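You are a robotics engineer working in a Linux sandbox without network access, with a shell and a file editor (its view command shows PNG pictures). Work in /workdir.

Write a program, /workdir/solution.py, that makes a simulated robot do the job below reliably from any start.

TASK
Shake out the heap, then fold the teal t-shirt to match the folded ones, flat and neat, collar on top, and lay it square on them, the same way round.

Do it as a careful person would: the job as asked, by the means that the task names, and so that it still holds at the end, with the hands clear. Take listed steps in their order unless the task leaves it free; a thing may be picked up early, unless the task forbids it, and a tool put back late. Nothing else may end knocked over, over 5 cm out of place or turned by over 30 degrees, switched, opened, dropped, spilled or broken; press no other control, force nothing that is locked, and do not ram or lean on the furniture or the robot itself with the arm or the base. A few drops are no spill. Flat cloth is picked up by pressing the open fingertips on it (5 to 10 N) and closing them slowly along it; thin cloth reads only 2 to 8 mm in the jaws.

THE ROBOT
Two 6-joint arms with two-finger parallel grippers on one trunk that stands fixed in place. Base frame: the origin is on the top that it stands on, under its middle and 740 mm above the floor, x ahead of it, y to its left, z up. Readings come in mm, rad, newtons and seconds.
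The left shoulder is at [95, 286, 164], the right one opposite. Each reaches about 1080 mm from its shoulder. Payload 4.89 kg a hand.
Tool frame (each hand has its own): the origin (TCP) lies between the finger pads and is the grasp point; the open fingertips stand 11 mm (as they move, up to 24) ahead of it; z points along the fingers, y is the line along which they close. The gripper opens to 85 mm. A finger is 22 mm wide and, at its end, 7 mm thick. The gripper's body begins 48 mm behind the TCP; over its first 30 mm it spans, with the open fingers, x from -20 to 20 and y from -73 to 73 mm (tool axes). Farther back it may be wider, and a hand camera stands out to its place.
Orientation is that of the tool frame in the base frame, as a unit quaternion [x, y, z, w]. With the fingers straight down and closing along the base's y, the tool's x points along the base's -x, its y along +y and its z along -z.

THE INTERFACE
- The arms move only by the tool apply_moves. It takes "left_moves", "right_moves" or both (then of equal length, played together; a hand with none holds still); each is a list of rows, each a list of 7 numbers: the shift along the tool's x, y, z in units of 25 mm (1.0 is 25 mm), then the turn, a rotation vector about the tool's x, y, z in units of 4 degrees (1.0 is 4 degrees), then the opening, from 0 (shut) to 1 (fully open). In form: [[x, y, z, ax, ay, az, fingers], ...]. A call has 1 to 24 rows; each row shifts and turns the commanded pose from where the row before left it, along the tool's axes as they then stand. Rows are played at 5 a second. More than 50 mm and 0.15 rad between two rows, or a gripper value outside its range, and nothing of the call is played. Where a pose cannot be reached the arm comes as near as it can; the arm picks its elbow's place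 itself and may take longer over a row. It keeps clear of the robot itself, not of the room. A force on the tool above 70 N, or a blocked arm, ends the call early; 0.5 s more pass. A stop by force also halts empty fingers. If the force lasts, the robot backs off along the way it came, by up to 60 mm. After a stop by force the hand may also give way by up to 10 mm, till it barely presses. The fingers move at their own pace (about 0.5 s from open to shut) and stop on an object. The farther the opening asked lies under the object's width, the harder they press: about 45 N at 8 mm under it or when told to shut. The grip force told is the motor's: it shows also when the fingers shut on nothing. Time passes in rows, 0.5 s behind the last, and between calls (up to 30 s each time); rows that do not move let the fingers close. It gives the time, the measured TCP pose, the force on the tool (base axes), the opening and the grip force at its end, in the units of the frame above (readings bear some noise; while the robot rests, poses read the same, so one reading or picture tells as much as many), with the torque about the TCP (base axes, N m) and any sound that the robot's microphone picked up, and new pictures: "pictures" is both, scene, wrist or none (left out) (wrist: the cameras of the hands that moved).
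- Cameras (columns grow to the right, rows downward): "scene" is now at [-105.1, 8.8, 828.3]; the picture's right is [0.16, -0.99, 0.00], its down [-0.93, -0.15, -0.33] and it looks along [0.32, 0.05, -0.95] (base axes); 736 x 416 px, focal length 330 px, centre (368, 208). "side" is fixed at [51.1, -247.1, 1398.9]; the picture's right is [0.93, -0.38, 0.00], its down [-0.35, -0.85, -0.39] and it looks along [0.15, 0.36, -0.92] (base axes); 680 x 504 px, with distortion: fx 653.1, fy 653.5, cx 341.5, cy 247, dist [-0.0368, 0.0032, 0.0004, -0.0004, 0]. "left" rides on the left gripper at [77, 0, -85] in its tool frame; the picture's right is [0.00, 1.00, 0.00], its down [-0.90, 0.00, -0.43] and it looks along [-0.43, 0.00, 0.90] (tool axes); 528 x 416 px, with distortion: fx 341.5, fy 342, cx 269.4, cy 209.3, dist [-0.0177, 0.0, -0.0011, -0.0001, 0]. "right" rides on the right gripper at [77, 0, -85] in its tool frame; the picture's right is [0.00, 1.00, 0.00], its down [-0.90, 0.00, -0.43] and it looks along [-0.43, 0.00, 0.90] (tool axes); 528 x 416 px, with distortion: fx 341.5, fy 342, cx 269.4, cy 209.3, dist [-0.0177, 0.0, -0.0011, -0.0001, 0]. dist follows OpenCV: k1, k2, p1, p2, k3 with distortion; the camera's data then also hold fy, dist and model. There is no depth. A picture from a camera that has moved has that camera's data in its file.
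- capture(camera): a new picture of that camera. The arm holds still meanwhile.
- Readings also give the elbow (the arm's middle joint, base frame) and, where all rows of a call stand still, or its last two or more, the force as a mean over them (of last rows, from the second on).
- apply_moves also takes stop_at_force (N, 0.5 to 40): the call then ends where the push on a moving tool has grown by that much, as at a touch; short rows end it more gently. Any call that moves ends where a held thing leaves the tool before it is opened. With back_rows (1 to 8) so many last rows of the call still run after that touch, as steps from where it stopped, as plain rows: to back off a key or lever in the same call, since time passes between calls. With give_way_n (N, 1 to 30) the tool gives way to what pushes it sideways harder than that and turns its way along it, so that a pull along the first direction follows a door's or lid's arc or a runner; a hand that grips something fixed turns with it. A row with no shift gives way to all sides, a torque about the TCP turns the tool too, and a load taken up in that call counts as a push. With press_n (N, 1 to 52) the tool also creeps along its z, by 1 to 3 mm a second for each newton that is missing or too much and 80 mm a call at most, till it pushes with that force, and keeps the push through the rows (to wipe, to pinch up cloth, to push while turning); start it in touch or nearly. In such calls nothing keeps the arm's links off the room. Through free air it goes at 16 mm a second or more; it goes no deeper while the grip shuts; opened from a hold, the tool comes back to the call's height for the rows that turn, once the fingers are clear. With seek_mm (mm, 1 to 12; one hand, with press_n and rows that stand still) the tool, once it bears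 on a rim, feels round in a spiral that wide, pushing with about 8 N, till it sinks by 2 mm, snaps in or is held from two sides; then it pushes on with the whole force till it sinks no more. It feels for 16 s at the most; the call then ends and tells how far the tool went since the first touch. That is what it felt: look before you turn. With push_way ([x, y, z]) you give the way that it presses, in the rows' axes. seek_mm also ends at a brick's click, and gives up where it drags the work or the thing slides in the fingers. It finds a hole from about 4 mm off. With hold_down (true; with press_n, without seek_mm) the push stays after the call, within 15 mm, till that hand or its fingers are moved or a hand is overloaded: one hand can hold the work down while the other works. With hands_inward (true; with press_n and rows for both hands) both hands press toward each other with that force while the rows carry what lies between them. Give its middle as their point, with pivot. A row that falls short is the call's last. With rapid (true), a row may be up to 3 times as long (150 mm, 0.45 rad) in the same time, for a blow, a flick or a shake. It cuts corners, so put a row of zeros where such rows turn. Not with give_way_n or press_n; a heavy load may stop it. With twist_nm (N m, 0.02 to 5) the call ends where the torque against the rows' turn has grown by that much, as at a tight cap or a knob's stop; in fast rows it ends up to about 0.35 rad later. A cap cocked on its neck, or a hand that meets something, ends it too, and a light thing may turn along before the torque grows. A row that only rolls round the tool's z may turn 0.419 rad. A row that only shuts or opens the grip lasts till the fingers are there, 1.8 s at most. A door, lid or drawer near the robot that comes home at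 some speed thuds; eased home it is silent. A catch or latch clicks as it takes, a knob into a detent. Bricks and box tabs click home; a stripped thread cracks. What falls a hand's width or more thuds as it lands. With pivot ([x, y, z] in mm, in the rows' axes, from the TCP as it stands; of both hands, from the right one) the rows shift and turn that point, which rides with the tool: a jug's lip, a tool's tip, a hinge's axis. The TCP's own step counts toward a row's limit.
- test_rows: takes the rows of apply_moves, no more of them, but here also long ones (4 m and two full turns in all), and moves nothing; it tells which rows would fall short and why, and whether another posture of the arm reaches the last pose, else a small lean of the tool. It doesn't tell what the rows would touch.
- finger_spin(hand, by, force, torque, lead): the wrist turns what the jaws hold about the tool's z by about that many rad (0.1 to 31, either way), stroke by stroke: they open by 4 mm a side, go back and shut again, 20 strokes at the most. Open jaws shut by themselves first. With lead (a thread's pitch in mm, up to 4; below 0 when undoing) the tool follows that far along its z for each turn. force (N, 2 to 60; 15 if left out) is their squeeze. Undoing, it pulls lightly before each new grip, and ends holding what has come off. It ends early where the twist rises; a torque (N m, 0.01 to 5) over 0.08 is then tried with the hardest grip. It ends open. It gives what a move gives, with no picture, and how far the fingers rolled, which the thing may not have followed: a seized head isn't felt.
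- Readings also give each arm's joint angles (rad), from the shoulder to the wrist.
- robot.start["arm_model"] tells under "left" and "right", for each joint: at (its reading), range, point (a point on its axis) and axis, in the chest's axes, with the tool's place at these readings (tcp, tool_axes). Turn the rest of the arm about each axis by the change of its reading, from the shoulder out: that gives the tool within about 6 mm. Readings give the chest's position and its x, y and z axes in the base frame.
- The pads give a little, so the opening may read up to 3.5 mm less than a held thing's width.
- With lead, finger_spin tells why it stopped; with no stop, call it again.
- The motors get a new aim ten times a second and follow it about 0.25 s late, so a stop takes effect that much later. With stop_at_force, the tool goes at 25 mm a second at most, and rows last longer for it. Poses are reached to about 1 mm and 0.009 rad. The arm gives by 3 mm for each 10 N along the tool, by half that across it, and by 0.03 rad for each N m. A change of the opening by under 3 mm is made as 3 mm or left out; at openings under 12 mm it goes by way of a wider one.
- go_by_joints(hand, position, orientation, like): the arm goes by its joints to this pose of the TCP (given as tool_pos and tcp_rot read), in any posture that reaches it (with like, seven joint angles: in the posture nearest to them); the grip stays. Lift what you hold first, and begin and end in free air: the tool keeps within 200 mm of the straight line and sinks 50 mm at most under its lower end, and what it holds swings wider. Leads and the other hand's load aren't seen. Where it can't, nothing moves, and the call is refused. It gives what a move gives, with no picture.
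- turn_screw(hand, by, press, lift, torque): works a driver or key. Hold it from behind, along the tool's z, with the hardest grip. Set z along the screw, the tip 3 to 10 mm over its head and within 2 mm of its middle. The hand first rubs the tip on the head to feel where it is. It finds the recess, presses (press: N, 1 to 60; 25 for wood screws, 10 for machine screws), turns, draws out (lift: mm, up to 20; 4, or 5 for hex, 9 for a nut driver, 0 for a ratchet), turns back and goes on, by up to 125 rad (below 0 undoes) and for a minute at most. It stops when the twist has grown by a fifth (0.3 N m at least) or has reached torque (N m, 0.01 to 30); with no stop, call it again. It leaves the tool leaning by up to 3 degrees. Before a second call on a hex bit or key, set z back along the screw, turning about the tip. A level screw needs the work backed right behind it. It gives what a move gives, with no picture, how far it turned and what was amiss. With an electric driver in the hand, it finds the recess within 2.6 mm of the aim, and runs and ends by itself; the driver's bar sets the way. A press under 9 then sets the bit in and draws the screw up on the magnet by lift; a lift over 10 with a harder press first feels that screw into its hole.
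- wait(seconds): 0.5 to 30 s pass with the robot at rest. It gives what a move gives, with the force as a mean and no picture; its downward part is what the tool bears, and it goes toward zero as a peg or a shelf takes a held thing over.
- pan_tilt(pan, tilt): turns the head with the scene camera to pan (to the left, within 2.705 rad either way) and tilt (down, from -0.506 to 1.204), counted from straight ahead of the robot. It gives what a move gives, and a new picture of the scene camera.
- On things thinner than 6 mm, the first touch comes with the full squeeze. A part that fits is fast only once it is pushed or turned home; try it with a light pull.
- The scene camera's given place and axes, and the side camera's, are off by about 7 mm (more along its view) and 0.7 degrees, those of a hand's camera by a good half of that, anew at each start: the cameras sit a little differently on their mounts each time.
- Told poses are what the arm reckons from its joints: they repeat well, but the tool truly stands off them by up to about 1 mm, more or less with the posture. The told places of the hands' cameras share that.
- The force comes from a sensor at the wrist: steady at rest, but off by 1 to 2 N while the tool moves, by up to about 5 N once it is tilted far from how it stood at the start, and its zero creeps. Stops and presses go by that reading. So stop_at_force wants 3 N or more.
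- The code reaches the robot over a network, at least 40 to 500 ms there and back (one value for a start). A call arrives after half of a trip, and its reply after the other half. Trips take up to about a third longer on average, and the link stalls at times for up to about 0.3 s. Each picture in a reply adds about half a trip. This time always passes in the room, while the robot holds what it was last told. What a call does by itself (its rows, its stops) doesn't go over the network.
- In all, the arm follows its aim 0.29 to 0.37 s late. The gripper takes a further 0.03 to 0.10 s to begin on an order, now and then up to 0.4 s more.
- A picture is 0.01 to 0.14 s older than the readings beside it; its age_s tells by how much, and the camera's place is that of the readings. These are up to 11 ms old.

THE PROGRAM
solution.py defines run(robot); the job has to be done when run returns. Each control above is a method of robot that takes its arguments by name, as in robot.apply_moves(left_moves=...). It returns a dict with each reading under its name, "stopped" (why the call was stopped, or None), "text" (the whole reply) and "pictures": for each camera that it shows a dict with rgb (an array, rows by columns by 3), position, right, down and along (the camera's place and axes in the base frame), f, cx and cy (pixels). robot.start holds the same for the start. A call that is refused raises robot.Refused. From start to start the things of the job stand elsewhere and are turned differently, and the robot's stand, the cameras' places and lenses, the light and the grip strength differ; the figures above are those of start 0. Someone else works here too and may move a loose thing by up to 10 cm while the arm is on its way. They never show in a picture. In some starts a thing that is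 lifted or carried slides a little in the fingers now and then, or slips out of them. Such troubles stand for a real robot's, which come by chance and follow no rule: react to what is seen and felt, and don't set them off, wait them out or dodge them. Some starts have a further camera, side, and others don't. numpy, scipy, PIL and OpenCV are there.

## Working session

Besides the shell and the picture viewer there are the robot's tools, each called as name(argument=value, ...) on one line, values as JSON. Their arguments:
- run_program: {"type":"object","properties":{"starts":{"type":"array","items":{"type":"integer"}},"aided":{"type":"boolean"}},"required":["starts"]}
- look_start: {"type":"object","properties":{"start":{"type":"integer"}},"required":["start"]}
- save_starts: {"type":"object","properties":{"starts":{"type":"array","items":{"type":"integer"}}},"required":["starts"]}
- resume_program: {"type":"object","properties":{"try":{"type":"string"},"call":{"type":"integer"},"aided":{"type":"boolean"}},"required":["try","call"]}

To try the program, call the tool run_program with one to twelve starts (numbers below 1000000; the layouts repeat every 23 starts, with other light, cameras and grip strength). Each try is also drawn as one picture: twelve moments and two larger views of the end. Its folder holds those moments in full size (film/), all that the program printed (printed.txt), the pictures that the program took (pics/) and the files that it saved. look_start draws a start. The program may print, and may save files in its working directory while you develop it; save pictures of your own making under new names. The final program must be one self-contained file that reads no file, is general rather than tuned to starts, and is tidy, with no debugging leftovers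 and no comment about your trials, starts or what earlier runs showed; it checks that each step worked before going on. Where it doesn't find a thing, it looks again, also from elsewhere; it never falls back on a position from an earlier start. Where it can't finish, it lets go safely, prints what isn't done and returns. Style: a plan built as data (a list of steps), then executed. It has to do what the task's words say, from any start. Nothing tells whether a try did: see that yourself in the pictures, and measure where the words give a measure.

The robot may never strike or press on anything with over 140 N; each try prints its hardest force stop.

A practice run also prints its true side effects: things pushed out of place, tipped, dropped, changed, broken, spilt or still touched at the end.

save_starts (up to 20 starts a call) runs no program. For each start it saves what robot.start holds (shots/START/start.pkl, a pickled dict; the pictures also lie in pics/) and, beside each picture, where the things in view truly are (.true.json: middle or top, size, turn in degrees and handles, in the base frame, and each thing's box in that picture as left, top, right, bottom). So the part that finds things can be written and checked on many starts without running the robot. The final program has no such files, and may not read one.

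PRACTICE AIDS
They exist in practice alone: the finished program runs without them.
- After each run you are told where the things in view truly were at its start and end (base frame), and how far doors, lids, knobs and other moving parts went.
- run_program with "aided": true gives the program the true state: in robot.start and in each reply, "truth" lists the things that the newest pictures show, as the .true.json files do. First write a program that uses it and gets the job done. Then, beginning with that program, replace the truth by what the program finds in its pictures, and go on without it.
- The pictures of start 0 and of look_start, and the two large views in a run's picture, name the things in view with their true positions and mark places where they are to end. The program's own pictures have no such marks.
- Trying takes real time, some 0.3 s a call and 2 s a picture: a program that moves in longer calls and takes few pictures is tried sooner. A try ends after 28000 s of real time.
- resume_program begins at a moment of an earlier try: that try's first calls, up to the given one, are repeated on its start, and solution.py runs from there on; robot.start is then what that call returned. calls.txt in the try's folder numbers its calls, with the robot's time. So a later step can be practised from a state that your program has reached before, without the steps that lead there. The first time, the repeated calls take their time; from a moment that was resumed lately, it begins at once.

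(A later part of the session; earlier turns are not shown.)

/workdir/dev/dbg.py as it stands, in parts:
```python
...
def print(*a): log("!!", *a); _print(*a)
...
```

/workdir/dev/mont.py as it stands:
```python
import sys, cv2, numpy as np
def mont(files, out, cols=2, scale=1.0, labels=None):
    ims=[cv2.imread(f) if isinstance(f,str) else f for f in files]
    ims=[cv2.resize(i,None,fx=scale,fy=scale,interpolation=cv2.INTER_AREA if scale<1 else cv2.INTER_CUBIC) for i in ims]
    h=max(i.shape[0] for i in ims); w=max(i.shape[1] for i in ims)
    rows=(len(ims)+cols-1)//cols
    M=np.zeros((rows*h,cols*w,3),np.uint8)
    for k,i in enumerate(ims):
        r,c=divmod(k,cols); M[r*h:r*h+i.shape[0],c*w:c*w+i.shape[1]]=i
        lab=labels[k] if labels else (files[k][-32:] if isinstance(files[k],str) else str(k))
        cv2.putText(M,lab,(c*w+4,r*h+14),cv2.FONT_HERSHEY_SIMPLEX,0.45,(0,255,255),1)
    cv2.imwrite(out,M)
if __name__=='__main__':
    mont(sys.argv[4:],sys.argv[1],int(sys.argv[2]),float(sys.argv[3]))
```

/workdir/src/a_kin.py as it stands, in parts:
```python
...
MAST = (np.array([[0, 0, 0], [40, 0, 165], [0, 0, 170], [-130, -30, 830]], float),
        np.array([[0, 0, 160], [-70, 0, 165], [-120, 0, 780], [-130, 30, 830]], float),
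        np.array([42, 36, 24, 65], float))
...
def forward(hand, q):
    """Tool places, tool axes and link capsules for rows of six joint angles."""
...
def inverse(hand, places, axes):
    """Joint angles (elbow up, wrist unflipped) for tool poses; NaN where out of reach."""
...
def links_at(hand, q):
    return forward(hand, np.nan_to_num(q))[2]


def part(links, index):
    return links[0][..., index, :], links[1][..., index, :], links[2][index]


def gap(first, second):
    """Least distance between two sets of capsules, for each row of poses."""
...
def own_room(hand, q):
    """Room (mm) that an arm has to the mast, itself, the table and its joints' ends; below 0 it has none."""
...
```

```bash
cd /workdir; grep -E "push<|measure_pile|move_board goal|!!" runs/023_start145/log.txt | cut -c1-200; grep -E "push<|measure_pile|move_board goal|!!" runs/023_start148/log.txt | cut -c1-200; cat > /tmp/q42.py <<'EOF'
exec(open('/workdir/dev/lib.py').read())
for q in ([1.31, -0.44, 2.64, 1.77, 2.0, 2.35],[1.32, -0.43, 2.66, 1.8, 1.99, 2.4],[1.37, -0.42, 2.65, 1.77, 1.97, 2.45]):
    q=np.array([q]); p,ax,L=forward('left',q); print(p.round(), own_room('left',q))
    print([[int(gap(part(L,slice(i,i+1)),part(L,slice(j,j+1)))[0]) for j in range(0,5)] for i in range(5,11)], gap(part(L,slice(2,11)),MAST))
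    q2=inverse('left',p-[0,0,42],ax); L=links_at('left',q2); print(own_room('left',q2),[[int(gap(part(L,slice(i,i+1)),part(L,slice(j,j+1)))[0]) for j in range(0,5)] for i in range(5,11)])
EOF
python3 /tmp/q42.py; grep -h SHORT runs/02[23]_*/log.txt | cut -c1-330
```

```text
     measure_pile ([459.0, 194.0], np.float64(295.5))
     measure_pile ([463.0, 193.0], np.float64(295.3))
#19 t=74.9 real=445 cpu=33  travel<push<move_board<make_room | l [536, 38, 118] F[-0.8, -0.2, 0.2] w85.3 | r [229, -771, 309] F[-0.2, 0.8, 0.5] w85.3
#20 t=76.3 real=446 cpu=33  push<move_board<make_room | l [536, 38, 63] F[-0.5, -0.3, -0.2] w85.3
#21 t=80.0 real=450 cpu=33  push<move_board<make_room | l [537, 38, -7] F[-0.3, -0.3, 0.2] w85.3
#22 t=84.3 real=458 cpu=33  push<move_board<make_room | l [502, 111, -8] F[1.2, -3.6, 1.4] w85.3
#23 t=85.8 real=461 cpu=33  push<move_board<make_room | l [514, 85, 120] F[-0.2, -0.3, -0.4] w85.3
     measure_pile ([442.0, 247.0], np.float64(295.3))
#26 t=92.5 real=472 cpu=34  travel<push<move_board<make_room | l [307, 181, 120] F[0.5, -0.5, 0.4] w85.3 | r [230, -770, 309] F[-0.1, 0.4, 0.3] w85.3
#27 t=93.9 real=474 cpu=34  push<move_board<make_room | l [307, 182, 62] F[0.6, -0.2, 0.4] w85.3
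#28 t=97.6 real=480 cpu=34  push<move_board<make_room | l [307, 182, -7] F[0.5, -0.2, 1.0] w85.3
#29 t=106.2 real=499 cpu=34  push<move_board<make_room | l [479, 264, -7] F[-2.9, -1.8, 0.9] w85.3
#30 t=107.8 real=502 cpu=34  push<move_board<make_room | l [453, 251, 118] F[0.0, 0.4, -0.4] w85.3
     measure_pile ([593.0, 321.0], np.float64(295.8))
     move_board goal [596. 325.] now [593. 321.] 295.8 home 295.5
!! spread it out: the shirt is still tangled
!! check that it lies flat: a sleeve is rolled in
     measure_pile ([594.0, 324.0], np.float64(295.9))
#211 t=624.4 real=4416 cpu=77  travel<push<move_board<put_back | l [729, 389, 119] F[-0.1, 0.6, 0.7] w85.3 | r [230, -769, 310] F[0.0, 0.2, 0.1] w85.3
#212 t=625.7 real=4417 cpu=77  push<move_board<put_back | l [728, 388, 62] F[-0.4, -0.2, 0.4] w85.3
#213 t=629.4 real=4421 cpu=77  push<move_board<put_back | l [729, 388, -7] F[-0.1, 0.2, 0.7] w85.3
#214 t=638.2 real=4472 cpu=77  push<move_board<put_back | l [552, 305, -6] F[4.8, 3.1, 2.5] w85.3
#215 t=639.8 real=4480 cpu=77  push<move_board<put_back | l [579, 317, 118] F[-0.5, 0.1, -0.2] w85.3
     measure_pile None
     measure_pile None
!! Not done: check that it lies flat; fold the right side in; fold the left side in; fold it in half; lay it on the pile; check it on the pile; push the pile back
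     measure_pile ([331.0, 251.0], np.float64(341.9))
     measure_pile ([334.0, 260.0], np.float64(341.9))
#19 t=65.5 real=342 cpu=33  travel<push<move_board<make_room | l [286, 117, 119] F[-1.4, 0.4, 0.9] w85.2 | r [231, -770, 309] F[0.1, 0.7, 0.6] w85.2
#20 t=66.6 real=344 cpu=33  push<move_board<make_room | l [288, 118, 63] F[-0.9, 0.3, 0.8] w85.2
#21 t=70.2 real=349 cpu=33  push<move_board<make_room | l [287, 118, -8] F[-0.7, 0.4, 0.9] w85.2
#22 t=80.9 real=370 cpu=33  push<move_board<make_room | l [365, 354, -7] F[-2.7, -4.4, 2.1] w85.2
#23 t=82.2 real=372 cpu=33  push<move_board<make_room | l [356, 326, 119] F[-0.7, 0.0, 0.5] w85.2
     measure_pile ([402.0, 482.0], np.float64(342.7))
     move_board goal [405. 479.] now [402. 482.] 342.7 home 341.9
     measure_pile ([400.0, 479.0], np.float64(342.3))
     measure_pile ([396.0, 475.0], np.float64(342.8))
#127 t=380.1 real=2560 cpu=72  travel<push<move_board<put_back | l [444, 615, 119] F[0.5, -0.4, -0.8] w84.8 | r [230, -770, 307] F[0.5, 0.4, 1.0] w85.2
#128 t=381.2 real=2561 cpu=72  push<move_board<put_back | l [443, 618, 62] F[0.4, -1.0, -0.5] w84.8
#129 t=384.8 real=2564 cpu=72  push<move_board<put_back | l [443, 617, -8] F[0.2, -0.5, -0.5] w84.8
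#130 t=395.6 real=2593 cpu=72  push<move_board<put_back | l [364, 378, -8] F[1.5, 3.6, 0.7] w85.2
#131 t=397.0 real=2595 cpu=72  push<move_board<put_back | l [372, 406, 118] F[0.2, -0.4, -0.7] w84.8
     measure_pile ([333.0, 250.0], np.float64(342.5))
     move_board goal [331. 251.] now [333. 250.] 342.5 home 341.9
[[ 63. 281.  76.]] [16.39382176]
[[69, 97, 90, 283, -90], [109, 93, 80, 269, 36], [82, 70, 89, 380, 61], [45, 30, 50, 422, 120], [129, 110, 123, 456, 126], [34, 64, 96, 450, 128]] [89.39363189]
[20.3951023] [[44, 67, 64, 284, -90], [87, 61, 53, 270, 35], [82, 74, 92, 372, 61], [45, 48, 67, 447, 120], [129, 115, 128, 468, 126], [34, 82, 111, 472, 128]]
[[ 58. 284.  68.]] [17.3869929]
[[62, 89, 83, 283, -90], [103, 85, 73, 269, 35], [79, 67, 85, 379, 62], [45, 31, 50, 428, 120], [127, 108, 121, 459, 127], [31, 64, 95, 454, 129]] [93.12360839]
[17.3869929] [[38, 60, 57, 284, -90], [82, 54, 46, 270, 35], [79, 72, 90, 370, 62], [45, 52, 69, 453, 120], [127, 115, 128, 471, 127], [31, 83, 111, 475, 129]]
[[ 46. 287.  68.]] [14.27224332]
[[66, 93, 87, 283, -90], [106, 89, 77, 269, 35], [79, 66, 84, 380, 62], [48, 30, 47, 426, 121], [127, 108, 121, 458, 128], [28, 61, 91, 452, 131]] [94.70739002]
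[14.27224332] [[42, 64, 61, 283, -90], [85, 58, 50, 270, 35], [79, 71, 89, 372, 62], [48, 51, 67, 452, 121], [127, 115, 128, 470, 128], [28, 81, 108, 474, 131]]
#14 t=45.0 real=270 cpu=15  put<lay_line<lift_heap | r [176, 293, 75] F[-0.5, -1.8, -1.6] w34.0 SHORT right hand(row 2: the arm would meet the other arm; short by 16.0 mm and 0.0 rad) Q [-1.47, -0.3, 1.87, 1.56, 1.58, -0.57] [1.17, 0.53, 1.71, 2.57, 1.44, -0.37]
#15 t=46.0 real=274 cpu=15  put<lay_line<lift_heap | r [176, 293, 77] F[-0.5, -1.9, -1.0] w34.0 SHORT right hand(row 1: the arm would meet the other arm; short by 15.0 mm and 0.0 rad) Q [-1.47, -0.3, 1.87, 1.56, 1.58, -0.57] [1.17, 0.52, 1.71, 2.57, 1.44, -0.37]
#16 t=47.8 real=275 cpu=15  travel<look<see<hang_by_tip | l [237, 764, 308] F[-0.3, 0.0, -1.0] w85.1 | r [264, 255, 98] F[-1.1, -1.9, -1.0] w85.1 SHORT left hand (row 1: the arm would meet the other arm; short by 60.0 mm and 0.07 rad) Q [-1.45, -0.3, 1.87, 1.56, 1.57, -0.54] [1.04, 0.47, 1.72, 2.49, 1.45, -0.38]
#26 t=72.8 real=433 cpu=16  put<lay_line<hang_by_tip | r [176, 294, 77] F[-0.4, -2.1, -1.2] w33.6 SHORT right hand(row 2: the arm would meet the other arm; short by 14.0 mm and 0.0 rad) Q [-1.47, -0.3, 1.87, 1.56, 1.57, -0.57] [1.17, 0.52, 1.7, 2.56, 1.43, -0.26]
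#27 t=74.6 real=439 cpu=16  travel<look<see<spread_out | l [236, 767, 310] F[-0.1, 0.0, -0.9] w85.1 | r [264, 258, 99] F[-0.6, -1.8, -0.8] w85.1 SHORT left hand (row 1: the arm would meet the other arm; short by 69.0 mm and 0.175 rad) Q [-1.45, -0.3, 1.86, 1.56, 1.57, -0.57] [1.04, 0.47, 1.71, 2.48, 1.44, -0.28]
#61 t=160.7 real=1118 cpu=18  put<lay_line<lift_heap | r [176, 293, 74] F[-0.4, -1.7, -1.4] w33.6 SHORT right hand(row 2: the arm would meet the other arm; short by 17.0 mm and 0.0 rad) Q [-1.47, -0.31, 1.87, 1.57, 1.57, -0.56] [1.17, 0.53, 1.72, 2.58, 1.43, -0.38]
#62 t=161.7 real=1120 cpu=18  put<lay_line<lift_heap | r [176, 294, 75] F[-0.8, -1.9, -1.0] w33.6 SHORT right hand(row 1: the arm would meet the other arm; short by 16.0 mm and 0.0 rad) Q [-1.47, -0.31, 1.87, 1.57, 1.57, -0.56] [1.17, 0.53, 1.71, 2.58, 1.43, -0.38]
#64 t=164.0 real=1123 cpu=18  shift<let_go | r [176, 294, 75] F[-0.4, -1.9, -0.9] w42.8 SHORT right hand(row 1: the arm would meet the other arm; short by 37.0 mm and 0.0 rad) Q [-1.47, -0.31, 1.87, 1.57, 1.57, -0.56] [1.17, 0.53, 1.71, 2.58, 1.43, -0.38]
#65 t=165.8 real=1124 cpu=18  travel<look<see<lift_heap | l [239, 765, 312] F[-0.1, -0.1, -0.5] w85.1 | r [260, 256, 95] F[-0.6, -1.3, -0.7] w84.9 SHORT left hand (row 1: the arm would meet the other arm; short by 59.0 mm and 0.07 rad) Q [-1.44, -0.3, 1.86, 1.55, 1.57, -0.55] [1.04, 0.47, 1.73, 2.5, 1.44, -0.38]
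#77 t=197.4 real=1302 cpu=19  put<lay_line<lift_heap | r [175, 293, 75] F[-0.6, -1.7, -1.1] w34.5 SHORT right hand(row 2: the arm would meet the other arm; short by 16.0 mm and 0.0 rad) Q [-1.46, -0.3, 1.86, 1.56, 1.57, -0.56] [1.18, 0.53, 1.71, 2.56, 1.44, -0.38]
#78 t=198.4 real=1303 cpu=19  put<lay_line<lift_heap | r [175, 293, 75] F[-0.5, -1.8, -1.0] w34.5 SHORT right hand(row 1: the arm would meet the other arm; short by 16.0 mm and 0.0 rad) Q [-1.46, -0.3, 1.86, 1.56, 1.57, -0.57] [1.17, 0.53, 1.71, 2.56, 1.44, -0.38]
#80 t=200.7 real=1305 cpu=19  shift<let_go | r [175, 293, 75] F[-0.9, -1.9, -1.0] w42.3 SHORT right hand(row 1: the arm would meet the other arm; short by 37.0 mm and 0.0 rad) Q [-1.46, -0.3, 1.86, 1.56, 1.57, -0.57] [1.17, 0.52, 1.71, 2.58, 1.43, -0.38]
#81 t=202.5 real=1307 cpu=19  travel<look<see<lift_heap | l [239, 765, 310] F[-0.3, 0.2, -0.7] w85.1 | r [261, 262, 92] F[-0.8, -1.7, -0.7] w85.1 SHORT left hand (row 1: the arm would meet the other arm; short by 62.0 mm and 0.035 rad) Q [-1.44, -0.3, 1.86, 1.56, 1.57, -0.55] [1.04, 0.48, 1.72, 2.51, 1.44, -0.38]
#91 t=226.9 real=1419 cpu=19  put<lay_line<lift_heap | r [176, 293, 76] F[-0.9, -2.0, -1.0] w34.0 SHORT right hand(row 2: the arm would meet the other arm; short by 15.0 mm and 0.0 rad) Q [-1.47, -0.3, 1.87, 1.56, 1.57, -0.57] [1.18, 0.52, 1.7, 2.56, 1.44, -0.37]
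#92 t=228.0 real=1420 cpu=19  put<lay_line<lift_heap | r [175, 293, 76] F[-0.9, -2.0, -1.4] w34.0 SHORT right hand(row 1: the arm would meet the other arm; short by 15.0 mm and 0.0 rad) Q [-1.47, -0.3, 1.87, 1.56, 1.57, -0.57] [1.18, 0.53, 1.71, 2.56, 1.44, -0.37]
#94 t=230.3 real=1423 cpu=19  shift<let_go | r [175, 293, 76] F[-0.7, -2.3, -1.2] w43.2 SHORT right hand(row 1: the arm would meet the other arm; short by 37.0 mm and 0.0 rad) Q [-1.47, -0.3, 1.87, 1.56, 1.57, -0.57] [1.18, 0.53, 1.71, 2.56, 1.44, -0.37]
#95 t=232.1 real=1425 cpu=20  travel<look<see<lift_heap | l [236, 765, 306] F[-0.2, 0.3, -0.9] w85.1 | r [185, 289, 78] F[-1.0, -1.8, -1.0] w85.1 SHORT left hand (row 1: the arm would meet the other arm; short by 50.0 mm and 0.227 rad) SHORT right hand(row 1: the arm would meet the other arm; short by 84.0 mm and 0.122 rad) Q [-
#96 t=233.1 real=1426 cpu=20  travel<look<see<lift_heap | l [254, 755, 309] F[-0.7, -0.1, -1.2] w85.1 | r [205, 280, 82] F[-1.3, -1.5, -0.6] w85.1 SHORT left hand (row 1: the arm would meet the other arm; short by 50.0 mm and 0.052 rad) SHORT right hand(row 1: the arm would meet the other arm; short by 74.0 mm and 0.105 rad) Q [
#97 t=234.1 real=1427 cpu=20  travel<look<see<lift_heap | l [262, 749, 311] F[-0.2, 0.6, -1.1] w85.1 | r [273, 249, 100] F[-0.9, -2.2, -0.6] w85.1 SHORT left hand (row 1: the arm would meet the other arm; short by 48.0 mm and 0.244 rad) Q [-1.37, -0.31, 1.86, 1.55, 1.57, -0.58] [1.02, 0.46, 1.73, 2.49, 1.44, -0.38]
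#107 t=256.5 real=1570 cpu=20  put<lay_line<lift_heap | r [176, 294, 76] F[-0.6, -1.6, -1.1] w34.5 SHORT right hand(row 2: the arm would meet the other arm; short by 16.0 mm and 0.0 rad) Q [-1.47, -0.3, 1.87, 1.57, 1.57, -0.57] [1.17, 0.53, 1.71, 2.57, 1.44, -0.37]
#108 t=257.7 real=1571 cpu=20  put<lay_line<lift_heap | r [176, 294, 76] F[-0.7, -2.0, -0.8] w34.5 SHORT right hand(row 1: the arm would meet the other arm; short by 15.0 mm and 0.0 rad) Q [-1.47, -0.3, 1.87, 1.57, 1.57, -0.57] [1.17, 0.53, 1.71, 2.57, 1.44, -0.37]
#110 t=260.5 real=1573 cpu=20  shift<let_go | r [176, 294, 76] F[-0.7, -2.0, -1.2] w42.3 SHORT right hand(row 1: the arm would meet the other arm; short by 37.0 mm and 0.0 rad) Q [-1.47, -0.3, 1.87, 1.57, 1.57, -0.57] [1.17, 0.53, 1.71, 2.57, 1.44, -0.37]
#124 t=303.9 real=1782 cpu=28  put<lay_line<lift_heap | r [170, 291, 86] F[-1.0, -2.0, -1.1] w33.6 SHORT right hand(row 2: the arm would meet the other arm; short by 6.0 mm and 0.017 rad) Q [-1.47, -0.3, 1.87, 1.57, 1.57, -0.57] [1.18, 0.51, 1.7, 2.53, 1.44, -0.36]
#125 t=306.6 real=1787 cpu=28  travel<look<see<hang_by_tip | l [237, 765, 308] F[-0.1, -0.1, -1.3] w85.1 | r [254, 256, 104] F[-1.1, -1.9, -0.8] w85.1 SHORT left hand (row 1: the arm would meet the other arm; short by 62.0 mm and 0.052 rad) Q [-1.45, -0.3, 1.87, 1.56, 1.57, -0.56] [1.06, 0.46, 1.71, 2.47, 1.46, -0.37]
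#157 t=381.7 real=2331 cpu=30  put<lay_line<lift_heap | r [170, 290, 83] F[-1.2, -2.4, -0.8] w34.5 SHORT right hand(row 2: the arm would meet the other arm; short by 7.0 mm and 0.017 rad) Q [-1.47, -0.3, 1.86, 1.56, 1.57, -0.57] [1.18, 0.51, 1.7, 2.52, 1.45, -0.36]
#158 t=383.5 real=2333 cpu=30  travel<look<see<hang_by_tip | l [238, 766, 311] F[0.0, -0.6, -1.7] w85.1 | r [254, 255, 102] F[-0.4, -2.2, -1.2] w85.1 SHORT left hand (row 1: the arm would meet the other arm; short by 63.0 mm and 0.052 rad) Q [-1.45, -0.3, 1.86, 1.56, 1.57, -0.55] [1.05, 0.46, 1.71, 2.46, 1.46, -0.37]
#168 t=404.5 real=2454 cpu=31  put<lay_line<hang_by_tip | r [170, 291, 83] F[-0.3, -2.1, -1.3] w34.5 SHORT right hand(row 2: the arm would meet the other arm; short by 8.0 mm and 0.017 rad) Q [-1.47, -0.31, 1.87, 1.57, 1.56, -0.57] [1.18, 0.51, 1.7, 2.52, 1.44, 0.12]
#169 t=407.2 real=2457 cpu=31  travel<look<see<spread_out | l [235, 766, 309] F[0.0, 0.1, -1.1] w85.1 | r [179, 286, 85] F[-0.7, -1.9, -1.1] w85.1 SHORT left hand (row 1: the arm would meet the other arm; short by 56.0 mm and 0.017 rad) SHORT right hand(row 1: the arm would meet the other arm; short by 86.0 mm and 0.07 rad) Q [-
#191 t=460.3 real=2804 cpu=32  put<lay_line<lift_heap | r [170, 291, 83] F[-0.1, -2.3, -1.4] w34.0 SHORT right hand(row 2: the arm would meet the other arm; short by 7.0 mm and 0.017 rad) Q [-1.47, -0.3, 1.87, 1.57, 1.57, -0.57] [1.18, 0.51, 1.7, 2.53, 1.44, -0.37]
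#192 t=463.0 real=2806 cpu=32  travel<look<see<hang_by_tip | l [237, 766, 309] F[0.3, 0.7, -1.0] w85.1 | r [253, 256, 103] F[-0.5, -1.6, -1.0] w84.9 SHORT left hand (row 1: the arm would meet the other arm; short by 63.0 mm and 0.052 rad) Q [-1.45, -0.3, 1.87, 1.56, 1.57, -0.55] [1.06, 0.46, 1.71, 2.47, 1.46, -0.37]
#202 t=488.6 real=2966 cpu=33  put<lay_line<hang_by_tip | r [170, 291, 83] F[-0.7, -1.9, -0.9] w33.6 SHORT right hand(row 2: the arm would meet the other arm; short by 8.0 mm and 0.017 rad) Q [-1.47, -0.3, 1.87, 1.57, 1.57, -0.58] [1.18, 0.51, 1.7, 2.52, 1.44, -0.44]
#203 t=490.4 real=2970 cpu=33  travel<look<see<spread_out | l [235, 766, 305] F[-0.2, 0.0, -1.5] w85.1 | r [244, 259, 101] F[-0.7, -1.4, -1.1] w85.1 SHORT left hand (row 1: the arm would meet the other arm; short by 64.0 mm and 0.262 rad) Q [-1.45, -0.3, 1.87, 1.56, 1.58, -0.57] [1.07, 0.46, 1.71, 2.47, 1.45, -0.45]
#14 t=50.9 real=301 cpu=21  put<lay_line<lift_heap | r [228, 286, 57] F[1.0, -0.5, -1.0] w34.4 SHORT right hand(row 2: the arm would meet the other arm; short by 35.0 mm and 0.087 rad) Q [-1.47, -0.3, 1.86, 1.57, 1.57, -0.57] [1.06, 0.62, 1.51, 2.2, 1.31, -1.28]
#15 t=52.0 real=305 cpu=21  put<lay_line<lift_heap | r [228, 286, 57] F[0.8, -0.7, -1.2] w34.4 SHORT right hand(row 1: the arm would meet the other arm; short by 35.0 mm and 0.087 rad) Q [-1.47, -0.3, 1.86, 1.57, 1.57, -0.57] [1.06, 0.62, 1.51, 2.2, 1.31, -1.28]
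#17 t=54.4 real=307 cpu=21  shift<let_go | r [228, 286, 57] F[0.9, -0.2, -1.3] w42.5 SHORT right hand(row 1: the arm would meet the other arm; short by 47.0 mm and 0.0 rad) Q [-1.47, -0.3, 1.86, 1.57, 1.57, -0.57] [1.06, 0.62, 1.51, 2.2, 1.31, -1.28]
#18 t=56.3 real=309 cpu=21  travel<look<see<lift_heap | l [231, 771, 309] F[-1.0, 0.1, 0.2] w85.1 | r [251, 274, 72] F[0.7, 0.1, -0.9] w85.1 SHORT left hand (row 1: the arm would meet the other arm; short by 63.0 mm and 0.279 rad) Q [-1.47, -0.3, 1.86, 1.57, 1.57, -0.57] [1.02, 0.58, 1.52, 2.19, 1.32, -1.25]
#30 t=85.1 real=481 cpu=21  put<lay_line<lift_heap | r [230, 287, 53] F[0.9, -0.2, -0.4] w33.7 SHORT right hand(row 1: the arm would meet the other arm; short by 4.0 mm and 0.017 rad) Q [-1.47, -0.3, 1.87, 1.56, 1.57, -0.57] [1.06, 0.62, 1.5, 2.19, 1.33, -1.27]
#31 t=86.2 real=483 cpu=21  put<lay_line<lift_heap | r [230, 287, 54] F[0.7, -0.3, -0.8] w33.7 SHORT right hand(row 1: the arm would meet the other arm; short by 38.0 mm and 0.105 rad) Q [-1.47, -0.3, 1.87, 1.56, 1.57, -0.57] [1.06, 0.62, 1.5, 2.19, 1.32, -1.27]
#33 t=88.7 real=485 cpu=21  shift<let_go | r [230, 287, 54] F[0.8, -0.3, -0.8] w42.5 SHORT right hand(row 1: the arm would meet the other arm; short by 32.0 mm and 0.0 rad) Q [-1.47, -0.3, 1.87, 1.56, 1.57, -0.57] [1.06, 0.62, 1.5, 2.19, 1.32, -1.27]
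#34 t=90.6 real=487 cpu=22  travel<look<see<lift_heap | l [236, 768, 307] F[-0.9, -0.2, 0.2] w85.1 | r [233, 284, 63] F[0.8, -0.2, -0.9] w85.1 SHORT left hand (row 1: the arm would meet the other arm; short by 34.0 mm and 0.087 rad) SHORT right hand(row 1: the arm would meet the other arm; short by 75.0 mm and 0.14 rad) Q [-1.45
#54 t=135.2 real=705 cpu=23  put<lay_line<lift_heap | r [229, 288, 58] F[0.6, -0.6, -0.8] w34.0 SHORT right hand(row 2: the arm would meet the other arm; short by 34.0 mm and 0.087 rad) Q [-1.48, -0.3, 1.87, 1.57, 1.57, -0.58] [1.05, 0.62, 1.51, 2.2, 1.31, -1.28]
#55 t=136.3 real=708 cpu=23  put<lay_line<lift_heap | r [229, 287, 60] F[1.1, -0.2, -0.9] w34.0 SHORT right hand(row 1: the arm would meet the other arm; short by 32.0 mm and 0.087 rad) Q [-1.48, -0.3, 1.87, 1.57, 1.57, -0.58] [1.05, 0.61, 1.5, 2.2, 1.31, -1.28]
#57 t=138.7 real=710 cpu=23  shift<let_go | r [229, 287, 60] F[0.9, -0.3, -0.9] w42.8 SHORT right hand(row 1: the arm would meet the other arm; short by 45.0 mm and 0.0 rad) Q [-1.48, -0.3, 1.87, 1.57, 1.57, -0.58] [1.05, 0.62, 1.5, 2.2, 1.31, -1.28]
#71 t=187.6 real=881 cpu=39  put<lay_line<lift_heap | r [227, 285, 55] F[0.9, -0.5, -0.7] w34.4 SHORT right hand(row 2: the arm would meet the other arm; short by 35.0 mm and 0.087 rad) Q [-1.47, -0.3, 1.87, 1.56, 1.57, -0.56] [1.06, 0.62, 1.51, 2.2, 1.32, -1.28]
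#72 t=188.7 real=882 cpu=39  put<lay_line<lift_heap | r [227, 285, 54] F[0.6, -0.4, -0.9] w34.4 SHORT right hand(row 1: the arm would meet the other arm; short by 37.0 mm and 0.105 rad) Q [-1.46, -0.3, 1.87, 1.56, 1.57, -0.56] [1.06, 0.62, 1.51, 2.2, 1.32, -1.28]
#74 t=191.1 real=884 cpu=39  shift<let_go | r [227, 285, 54] F[0.3, -0.1, -1.0] w41.9 SHORT right hand(row 1: the arm would meet the other arm; short by 48.0 mm and 0.0 rad) Q [-1.46, -0.3, 1.87, 1.56, 1.57, -0.56] [1.06, 0.62, 1.51, 2.2, 1.32, -1.28]
#75 t=193.0 real=886 cpu=39  travel<look<see<lift_heap | l [240, 768, 308] F[-0.9, -0.1, -0.4] w85.1 | r [235, 285, 61] F[0.2, -0.4, -0.8] w85.1 SHORT left hand (row 1: the arm would meet the other arm; short by 45.0 mm and 0.07 rad) SHORT right hand(row 1: the arm would meet the other arm; short by 84.0 mm and 0.157 rad) Q [-1.
#85 t=219.1 real=1021 cpu=40  put<lay_line<lift_heap | r [228, 286, 54] F[0.7, -0.7, -0.9] w34.4 SHORT right hand(row 2: the arm would meet the other arm; short by 34.0 mm and 0.087 rad) Q [-1.46, -0.3, 1.86, 1.56, 1.57, -0.56] [1.06, 0.62, 1.51, 2.2, 1.32, -1.28]
#86 t=220.2 real=1022 cpu=40  put<lay_line<lift_heap | r [228, 286, 54] F[1.0, -0.4, -0.7] w34.4 SHORT right hand(row 1: the arm would meet the other arm; short by 37.0 mm and 0.105 rad) Q [-1.46, -0.3, 1.86, 1.56, 1.57, -0.56] [1.06, 0.62, 1.51, 2.2, 1.32, -1.28]
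#88 t=222.6 real=1024 cpu=40  shift<let_go | r [228, 286, 54] F[1.2, -0.6, -1.1] w42.5 SHORT right hand(row 1: the arm would meet the other arm; short by 48.0 mm and 0.0 rad) Q [-1.46, -0.3, 1.86, 1.56, 1.57, -0.56] [1.06, 0.62, 1.51, 2.2, 1.32, -1.28]
#98 t=248.6 real=1172 cpu=40  put<lay_line<lift_heap | r [226, 285, 52] F[0.5, -0.5, -0.8] w34.0 SHORT right hand(row 1: the arm would meet the other arm; short by 6.0 mm and 0.017 rad) Q [-1.47, -0.3, 1.87, 1.57, 1.57, -0.57] [1.06, 0.62, 1.51, 2.21, 1.33, -1.27]
#99 t=249.7 real=1174 cpu=40  put<lay_line<lift_heap | r [226, 285, 52] F[0.6, -0.1, -1.0] w34.0 SHORT right hand(row 1: the arm would meet the other arm; short by 40.0 mm and 0.105 rad) Q [-1.47, -0.3, 1.87, 1.57, 1.57, -0.57] [1.06, 0.62, 1.51, 2.21, 1.33, -1.27]
#101 t=252.2 real=1176 cpu=40  shift<let_go | r [226, 285, 52] F[0.3, -0.5, -1.0] w42.8 SHORT right hand(row 1: the arm would meet the other arm; short by 33.0 mm and 0.0 rad) Q [-1.47, -0.3, 1.87, 1.57, 1.57, -0.57] [1.06, 0.62, 1.51, 2.21, 1.33, -1.27]
#111 t=276.6 real=1336 cpu=41  put<lay_line<lift_heap | r [229, 286, 56] F[0.6, -0.3, -0.7] w33.7 SHORT right hand(row 2: the arm would meet the other arm; short by 34.0 mm and 0.087 rad) Q [-1.46, -0.3, 1.87, 1.57, 1.57, -0.57] [1.06, 0.62, 1.51, 2.2, 1.31, -1.28]
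#112 t=277.6 real=1342 cpu=41  put<lay_line<lift_heap | r [228, 286, 56] F[1.0, -0.7, -0.8] w33.7 SHORT right hand(row 1: the arm would meet the other arm; short by 35.0 mm and 0.087 rad) Q [-1.46, -0.3, 1.87, 1.57, 1.57, -0.57] [1.06, 0.62, 1.51, 2.2, 1.31, -1.28]
#114 t=280.0 real=1345 cpu=41  shift<let_go | r [228, 286, 56] F[0.9, -0.5, -0.9] w42.8 SHORT right hand(row 1: the arm would meet the other arm; short by 47.0 mm and 0.0 rad) Q [-1.46, -0.3, 1.87, 1.57, 1.57, -0.57] [1.06, 0.62, 1.51, 2.2, 1.31, -1.28]
#128 t=328.2 real=1556 cpu=56  put<lay_line<lift_heap | r [228, 296, 67] F[0.9, -1.0, -0.8] w34.0 SHORT right hand(row 2: the arm would meet the other arm; short by 25.0 mm and 0.0 rad) Q [-1.46, -0.3, 1.87, 1.57, 1.58, -0.56] [1.1, 0.56, 1.67, 2.56, 1.4, -0.44]
#129 t=329.3 real=1559 cpu=56  put<lay_line<lift_heap | r [228, 296, 67] F[0.7, -1.0, -0.8] w34.0 SHORT right hand(row 1: the arm would meet the other arm; short by 25.0 mm and 0.0 rad) Q [-1.46, -0.3, 1.87, 1.57, 1.58, -0.56] [1.1, 0.56, 1.67, 2.56, 1.4, -0.44]
#131 t=331.7 real=1560 cpu=56  shift<let_go | r [228, 296, 67] F[0.9, -1.1, -1.1] w42.8 SHORT right hand(row 1: the arm would meet the other arm; short by 42.0 mm and 0.0 rad) Q [-1.46, -0.3, 1.87, 1.57, 1.58, -0.56] [1.1, 0.56, 1.67, 2.56, 1.4, -0.44]
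#141 t=358.5 real=1750 cpu=56  put<lay_line<lift_heap | r [229, 297, 66] F[0.9, -0.4, -1.0] w34.4 SHORT right hand(row 2: the arm would meet the other arm; short by 26.0 mm and 0.0 rad) Q [-1.47, -0.3, 1.87, 1.57, 1.58, -0.57] [1.1, 0.57, 1.66, 2.56, 1.41, -0.45]
#142 t=359.6 real=1754 cpu=56  put<lay_line<lift_heap | r [229, 297, 66] F[0.8, -0.4, -0.4] w34.4 SHORT right hand(row 1: the arm would meet the other arm; short by 26.0 mm and 0.0 rad) Q [-1.47, -0.3, 1.87, 1.57, 1.58, -0.57] [1.1, 0.57, 1.66, 2.56, 1.41, -0.45]
#144 t=362.0 real=1756 cpu=56  shift<let_go | r [229, 297, 67] F[0.5, -0.9, -1.1] w42.5 SHORT right hand(row 1: the arm would meet the other arm; short by 41.0 mm and 0.0 rad) Q [-1.47, -0.3, 1.87, 1.57, 1.58, -0.57] [1.1, 0.56, 1.66, 2.56, 1.41, -0.45]
#156 t=388.7 real=1888 cpu=57  put<lay_line<lift_heap | r [228, 296, 66] F[0.8, -0.8, -0.5] w34.0 SHORT right hand(row 2: the arm would meet the other arm; short by 26.0 mm and 0.0 rad) Q [-1.47, -0.3, 1.87, 1.56, 1.57, -0.57] [1.1, 0.57, 1.67, 2.56, 1.42, -0.44]
#157 t=389.8 real=1888 cpu=57  put<lay_line<lift_heap | r [229, 297, 67] F[0.8, -1.1, -0.5] w34.0 SHORT right hand(row 1: the arm would meet the other arm; short by 25.0 mm and 0.0 rad) Q [-1.47, -0.3, 1.87, 1.56, 1.57, -0.57] [1.1, 0.56, 1.67, 2.56, 1.42, -0.44]
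#159 t=392.2 real=1891 cpu=57  shift<let_go | r [228, 297, 67] F[0.4, -0.9, -0.9] w42.8 SHORT right hand(row 1: the arm would meet the other arm; short by 42.0 mm and 0.0 rad) Q [-1.47, -0.3, 1.87, 1.56, 1.57, -0.57] [1.1, 0.56, 1.66, 2.56, 1.42, -0.44]
#185 t=465.7 real=2158 cpu=74  put<lay_line<lift_heap | r [231, 288, 59] F[0.8, -0.4, -1.1] w34.4 SHORT right hand(row 2: the arm would meet the other arm; short by 33.0 mm and 0.087 rad) Q [-1.48, -0.31, 1.87, 1.57, 1.57, -0.57] [1.05, 0.62, 1.5, 2.2, 1.31, -1.27]
#186 t=466.8 real=2160 cpu=74  put<lay_line<lift_heap | r [231, 288, 59] F[1.0, -0.2, -0.8] w34.4 SHORT right hand(row 1: the arm would meet the other arm; short by 32.0 mm and 0.087 rad) Q [-1.48, -0.31, 1.87, 1.57, 1.57, -0.57] [1.05, 0.62, 1.5, 2.2, 1.31, -1.27]
#188 t=469.1 real=2162 cpu=74  shift<let_go | r [231, 288, 59] F[0.9, -0.6, -1.1] w41.9 SHORT right hand(row 1: the arm would meet the other arm; short by 46.0 mm and 0.0 rad) Q [-1.48, -0.31, 1.87, 1.57, 1.57, -0.57] [1.05, 0.62, 1.5, 2.2, 1.31, -1.27]
#189 t=471.1 real=2164 cpu=74  travel<look<see<lift_heap | l [232, 768, 309] F[-1.0, -0.1, 0.2] w85.1 | r [250, 254, 148] F[0.7, -0.4, -0.6] w85.1 SHORT left hand (row 1: the arm would meet the other arm; short by 59.0 mm and 0.14 rad) Q [-1.46, -0.3, 1.86, 1.56, 1.57, -0.57] [1.04, 0.44, 1.53, 2.11, 1.4, -1.44]
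#199 t=498.5 real=2362 cpu=74  put<lay_line<lift_heap | r [230, 286, 54] F[0.8, -0.6, -1.4] w34.0 SHORT right hand(row 2: the arm would meet the other arm; short by 34.0 mm and 0.087 rad) Q [-1.46, -0.3, 1.86, 1.57, 1.57, -0.57] [1.06, 0.62, 1.51, 2.21, 1.32, -1.27]
#200 t=499.6 real=2363 cpu=74  put<lay_line<lift_heap | r [230, 286, 54] F[0.8, -0.9, -1.1] w34.0 SHORT right hand(row 1: the arm would meet the other arm; short by 37.0 mm and 0.105 rad) Q [-1.46, -0.3, 1.86, 1.57, 1.57, -0.57] [1.06, 0.62, 1.51, 2.21, 1.32, -1.27]
#202 t=502.0 real=2365 cpu=74  shift<let_go | r [230, 286, 54] F[0.6, -0.9, -1.0] w43.2 SHORT right hand(row 1: the arm would meet the other arm; short by 48.0 mm and 0.0 rad) Q [-1.46, -0.3, 1.86, 1.57, 1.57, -0.57] [1.06, 0.62, 1.51, 2.2, 1.32, -1.28]
#204 t=504.2 real=2366 cpu=74  shift<let_go | r [230, 286, 54] F[0.4, -0.7, -1.1] w43.2 SHORT right hand(row 1: the arm would meet the other arm; short by 48.0 mm and 0.0 rad) Q [-1.46, -0.3, 1.86, 1.57, 1.57, -0.57] [1.06, 0.62, 1.51, 2.2, 1.32, -1.28]
#71 t=206.0 real=1296 cpu=21  travel<approach<lift_heap | l [228, 770, 307] F[-0.1, -0.4, -0.6] w85.1 | r [250, 322, 95] F[0.9, -2.8, -0.7] w42.2 SHORT right hand(row 24: the arm would meet the other arm; short by 44.0 mm and 0.07 rad) Q [-1.48, -0.3, 1.87, 1.56, 1.57, -0.58] [1.06, 0.57, 1.74, 2.88, 1.33, -0.39]
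#75 t=214.0 real=1313 cpu=22  travel<approach<lift_heap | l [232, 770, 297] F[-0.4, -0.4, -0.6] w85.1 | r [250, 312, 79] F[1.1, -2.2, -0.7] w41.9 SHORT left hand (row 12: the arm would meet the other arm; short by 11.0 mm and 0.035 rad) SHORT right hand(row 12: the arm would meet the other arm; short by 28.0 mm and 0.052 rad) Q 
#76 t=215.1 real=1323 cpu=22  travel<approach<lift_heap | l [232, 770, 297] F[-0.4, -0.4, -0.6] w85.1 | r [251, 312, 79] F[1.1, -2.0, -0.5] w41.9 SHORT left hand (row 1: the arm would meet the other arm; short by 12.0 mm and 0.035 rad) SHORT right hand(row 1: the arm would meet the other arm; short by 28.0 mm and 0.052 rad) Q [-
#78 t=217.2 real=1343 cpu=22  shift<let_go | r [251, 312, 79] F[1.0, -1.8, -0.6] w41.9 SHORT right hand(row 1: the arm would meet the other arm; short by 36.0 mm and 0.0 rad) Q [-1.47, -0.28, 1.88, 1.56, 1.56, -0.56] [1.07, 0.58, 1.67, 2.67, 1.38, -0.42]
#81 t=225.1 real=1381 cpu=22  travel<approach<lift_heap | l [231, 769, 308] F[-0.1, 0.4, -0.4] w85.1 | r [228, 302, 76] F[0.3, -1.8, -1.1] w42.2 SHORT right hand(row 11: the arm would meet the other arm; short by 13.0 mm and 0.017 rad) Q [-1.46, -0.3, 1.87, 1.56, 1.57, -0.57] [1.09, 0.55, 1.71, 2.67, 1.38, -0.42]
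#82 t=227.1 real=1385 cpu=22  travel<approach<lift_heap | l [231, 770, 307] F[-0.5, -0.3, -0.8] w85.1 | r [225, 303, 76] F[0.9, -1.9, -0.7] w42.2 SHORT right hand(row 1: the arm would meet the other arm; short by 12.0 mm and 0.017 rad) Q [-1.46, -0.3, 1.86, 1.56, 1.57, -0.57] [1.1, 0.55, 1.71, 2.67, 1.38, -0.42]
#132 t=353.0 real=2316 cpu=26  travel<look<see<spread_out | l [263, 754, 312] F[-0.7, -0.1, -0.8] w84.8 | r [205, 256, 107] F[0.6, -0.8, -0.6] w85.1 SHORT left hand (row 1: the arm would meet the other arm; short by 38.0 mm and 0.157 rad) Q [-1.37, -0.3, 1.85, 1.56, 1.58, -0.62] [1.12, 0.43, 1.74, 2.46, 1.45, -0.3]
#158 t=429.4 real=2850 cpu=30  travel<look<see<hang_by_tip | l [263, 748, 313] F[-0.3, -0.5, -0.6] w85.1 | r [215, 262, 107] F[0.2, -1.2, -0.5] w85.1 SHORT left hand (row 1: the arm would meet the other arm; short by 24.0 mm and 0.087 rad) Q [-1.36, -0.3, 1.85, 1.54, 1.59, -0.61] [1.11, 0.44, 1.74, 2.49, 1.46, -0.31]
#92 t=261.8 real=1675 cpu=35  travel<look<see<hang_by_tip | l [297, 734, 302] F[-0.6, -0.1, 1.0] w85.3 | r [176, 252, 97] F[-1.1, -0.1, -0.3] w85.3 SHORT left hand (row 1: the arm would meet the other arm; short by 23.0 mm and 0.017 rad) Q [-1.28, -0.27, 1.85, 1.55, 1.56, -0.4] [1.27, 0.46, 1.72, 2.46, 1.74, -0.24]
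#87 t=261.5 real=2134 cpu=55  travel<approach<pinch<fold<fold_side | l [69, 289, 59] F[0.3, -0.5, -0.8] w42.4 | r [230, -769, 308] F[-0.2, 0.2, -0.2] w84.8 SHORT left hand (row 8: the arm would meet the robot's body; short by 17.0 mm and 0.052 rad) Q [1.31, -0.44, 2.64, 1.77, 2.0, 2.35] [-1.47, -0.3, 1.87, 1.56, 1.57, -0.57]
#88 t=262.6 real=2135 cpu=55  travel<approach<pinch<fold<fold_side | l [65, 296, 52] F[0.1, -1.1, -0.2] w42.4 | r [230, -771, 308] F[-0.3, 0.1, 0.2] w84.8 SHORT left hand (row 1: the arm would meet the robot's body; short by 6.0 mm and 0.017 rad) Q [1.32, -0.44, 2.66, 1.78, 1.99, 2.4] [-1.47, -0.3, 1.87, 1.57, 1.57, -0.57]
#89 t=263.7 real=2136 cpu=55  approach<pinch<fold<fold_side | l [65, 297, 48] F[0.9, -1.6, 0.1] w42.4 SHORT left hand (row 1: the arm would meet the robot's body; short by 40.0 mm and 0.017 rad) Q [1.32, -0.43, 2.66, 1.8, 1.99, 2.4] [-1.47, -0.3, 1.87, 1.57, 1.57, -0.57]
#91 t=265.8 real=2138 cpu=55  shift<let_go | l [65, 297, 52] F[0.4, -1.0, -0.2] w42.4 SHORT left hand (row 1: the arm would meet the robot's body; short by 30.0 mm and 0.0 rad) Q [1.32, -0.44, 2.66, 1.78, 1.99, 2.4] [-1.47, -0.3, 1.87, 1.57, 1.57, -0.57]
#95 t=274.7 real=2154 cpu=57  approach<pinch<fold<fold_side | l [53, 297, 51] F[0.7, -1.2, 0.0] w42.0 SHORT left hand (row 1: the arm would meet the robot's body; short by 43.0 mm and 0.017 rad) Q [1.37, -0.42, 2.65, 1.77, 1.97, 2.45] [-1.47, -0.3, 1.87, 1.56, 1.57, -0.57]
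#97 t=276.9 real=2158 cpu=57  shift<let_go | l [53, 297, 55] F[0.7, -0.7, -0.2] w42.0 SHORT left hand (row 1: the arm would meet the robot's body; short by 29.0 mm and 0.0 rad) Q [1.37, -0.44, 2.64, 1.75, 1.97, 2.45] [-1.47, -0.3, 1.87, 1.56, 1.57, -0.57]
```

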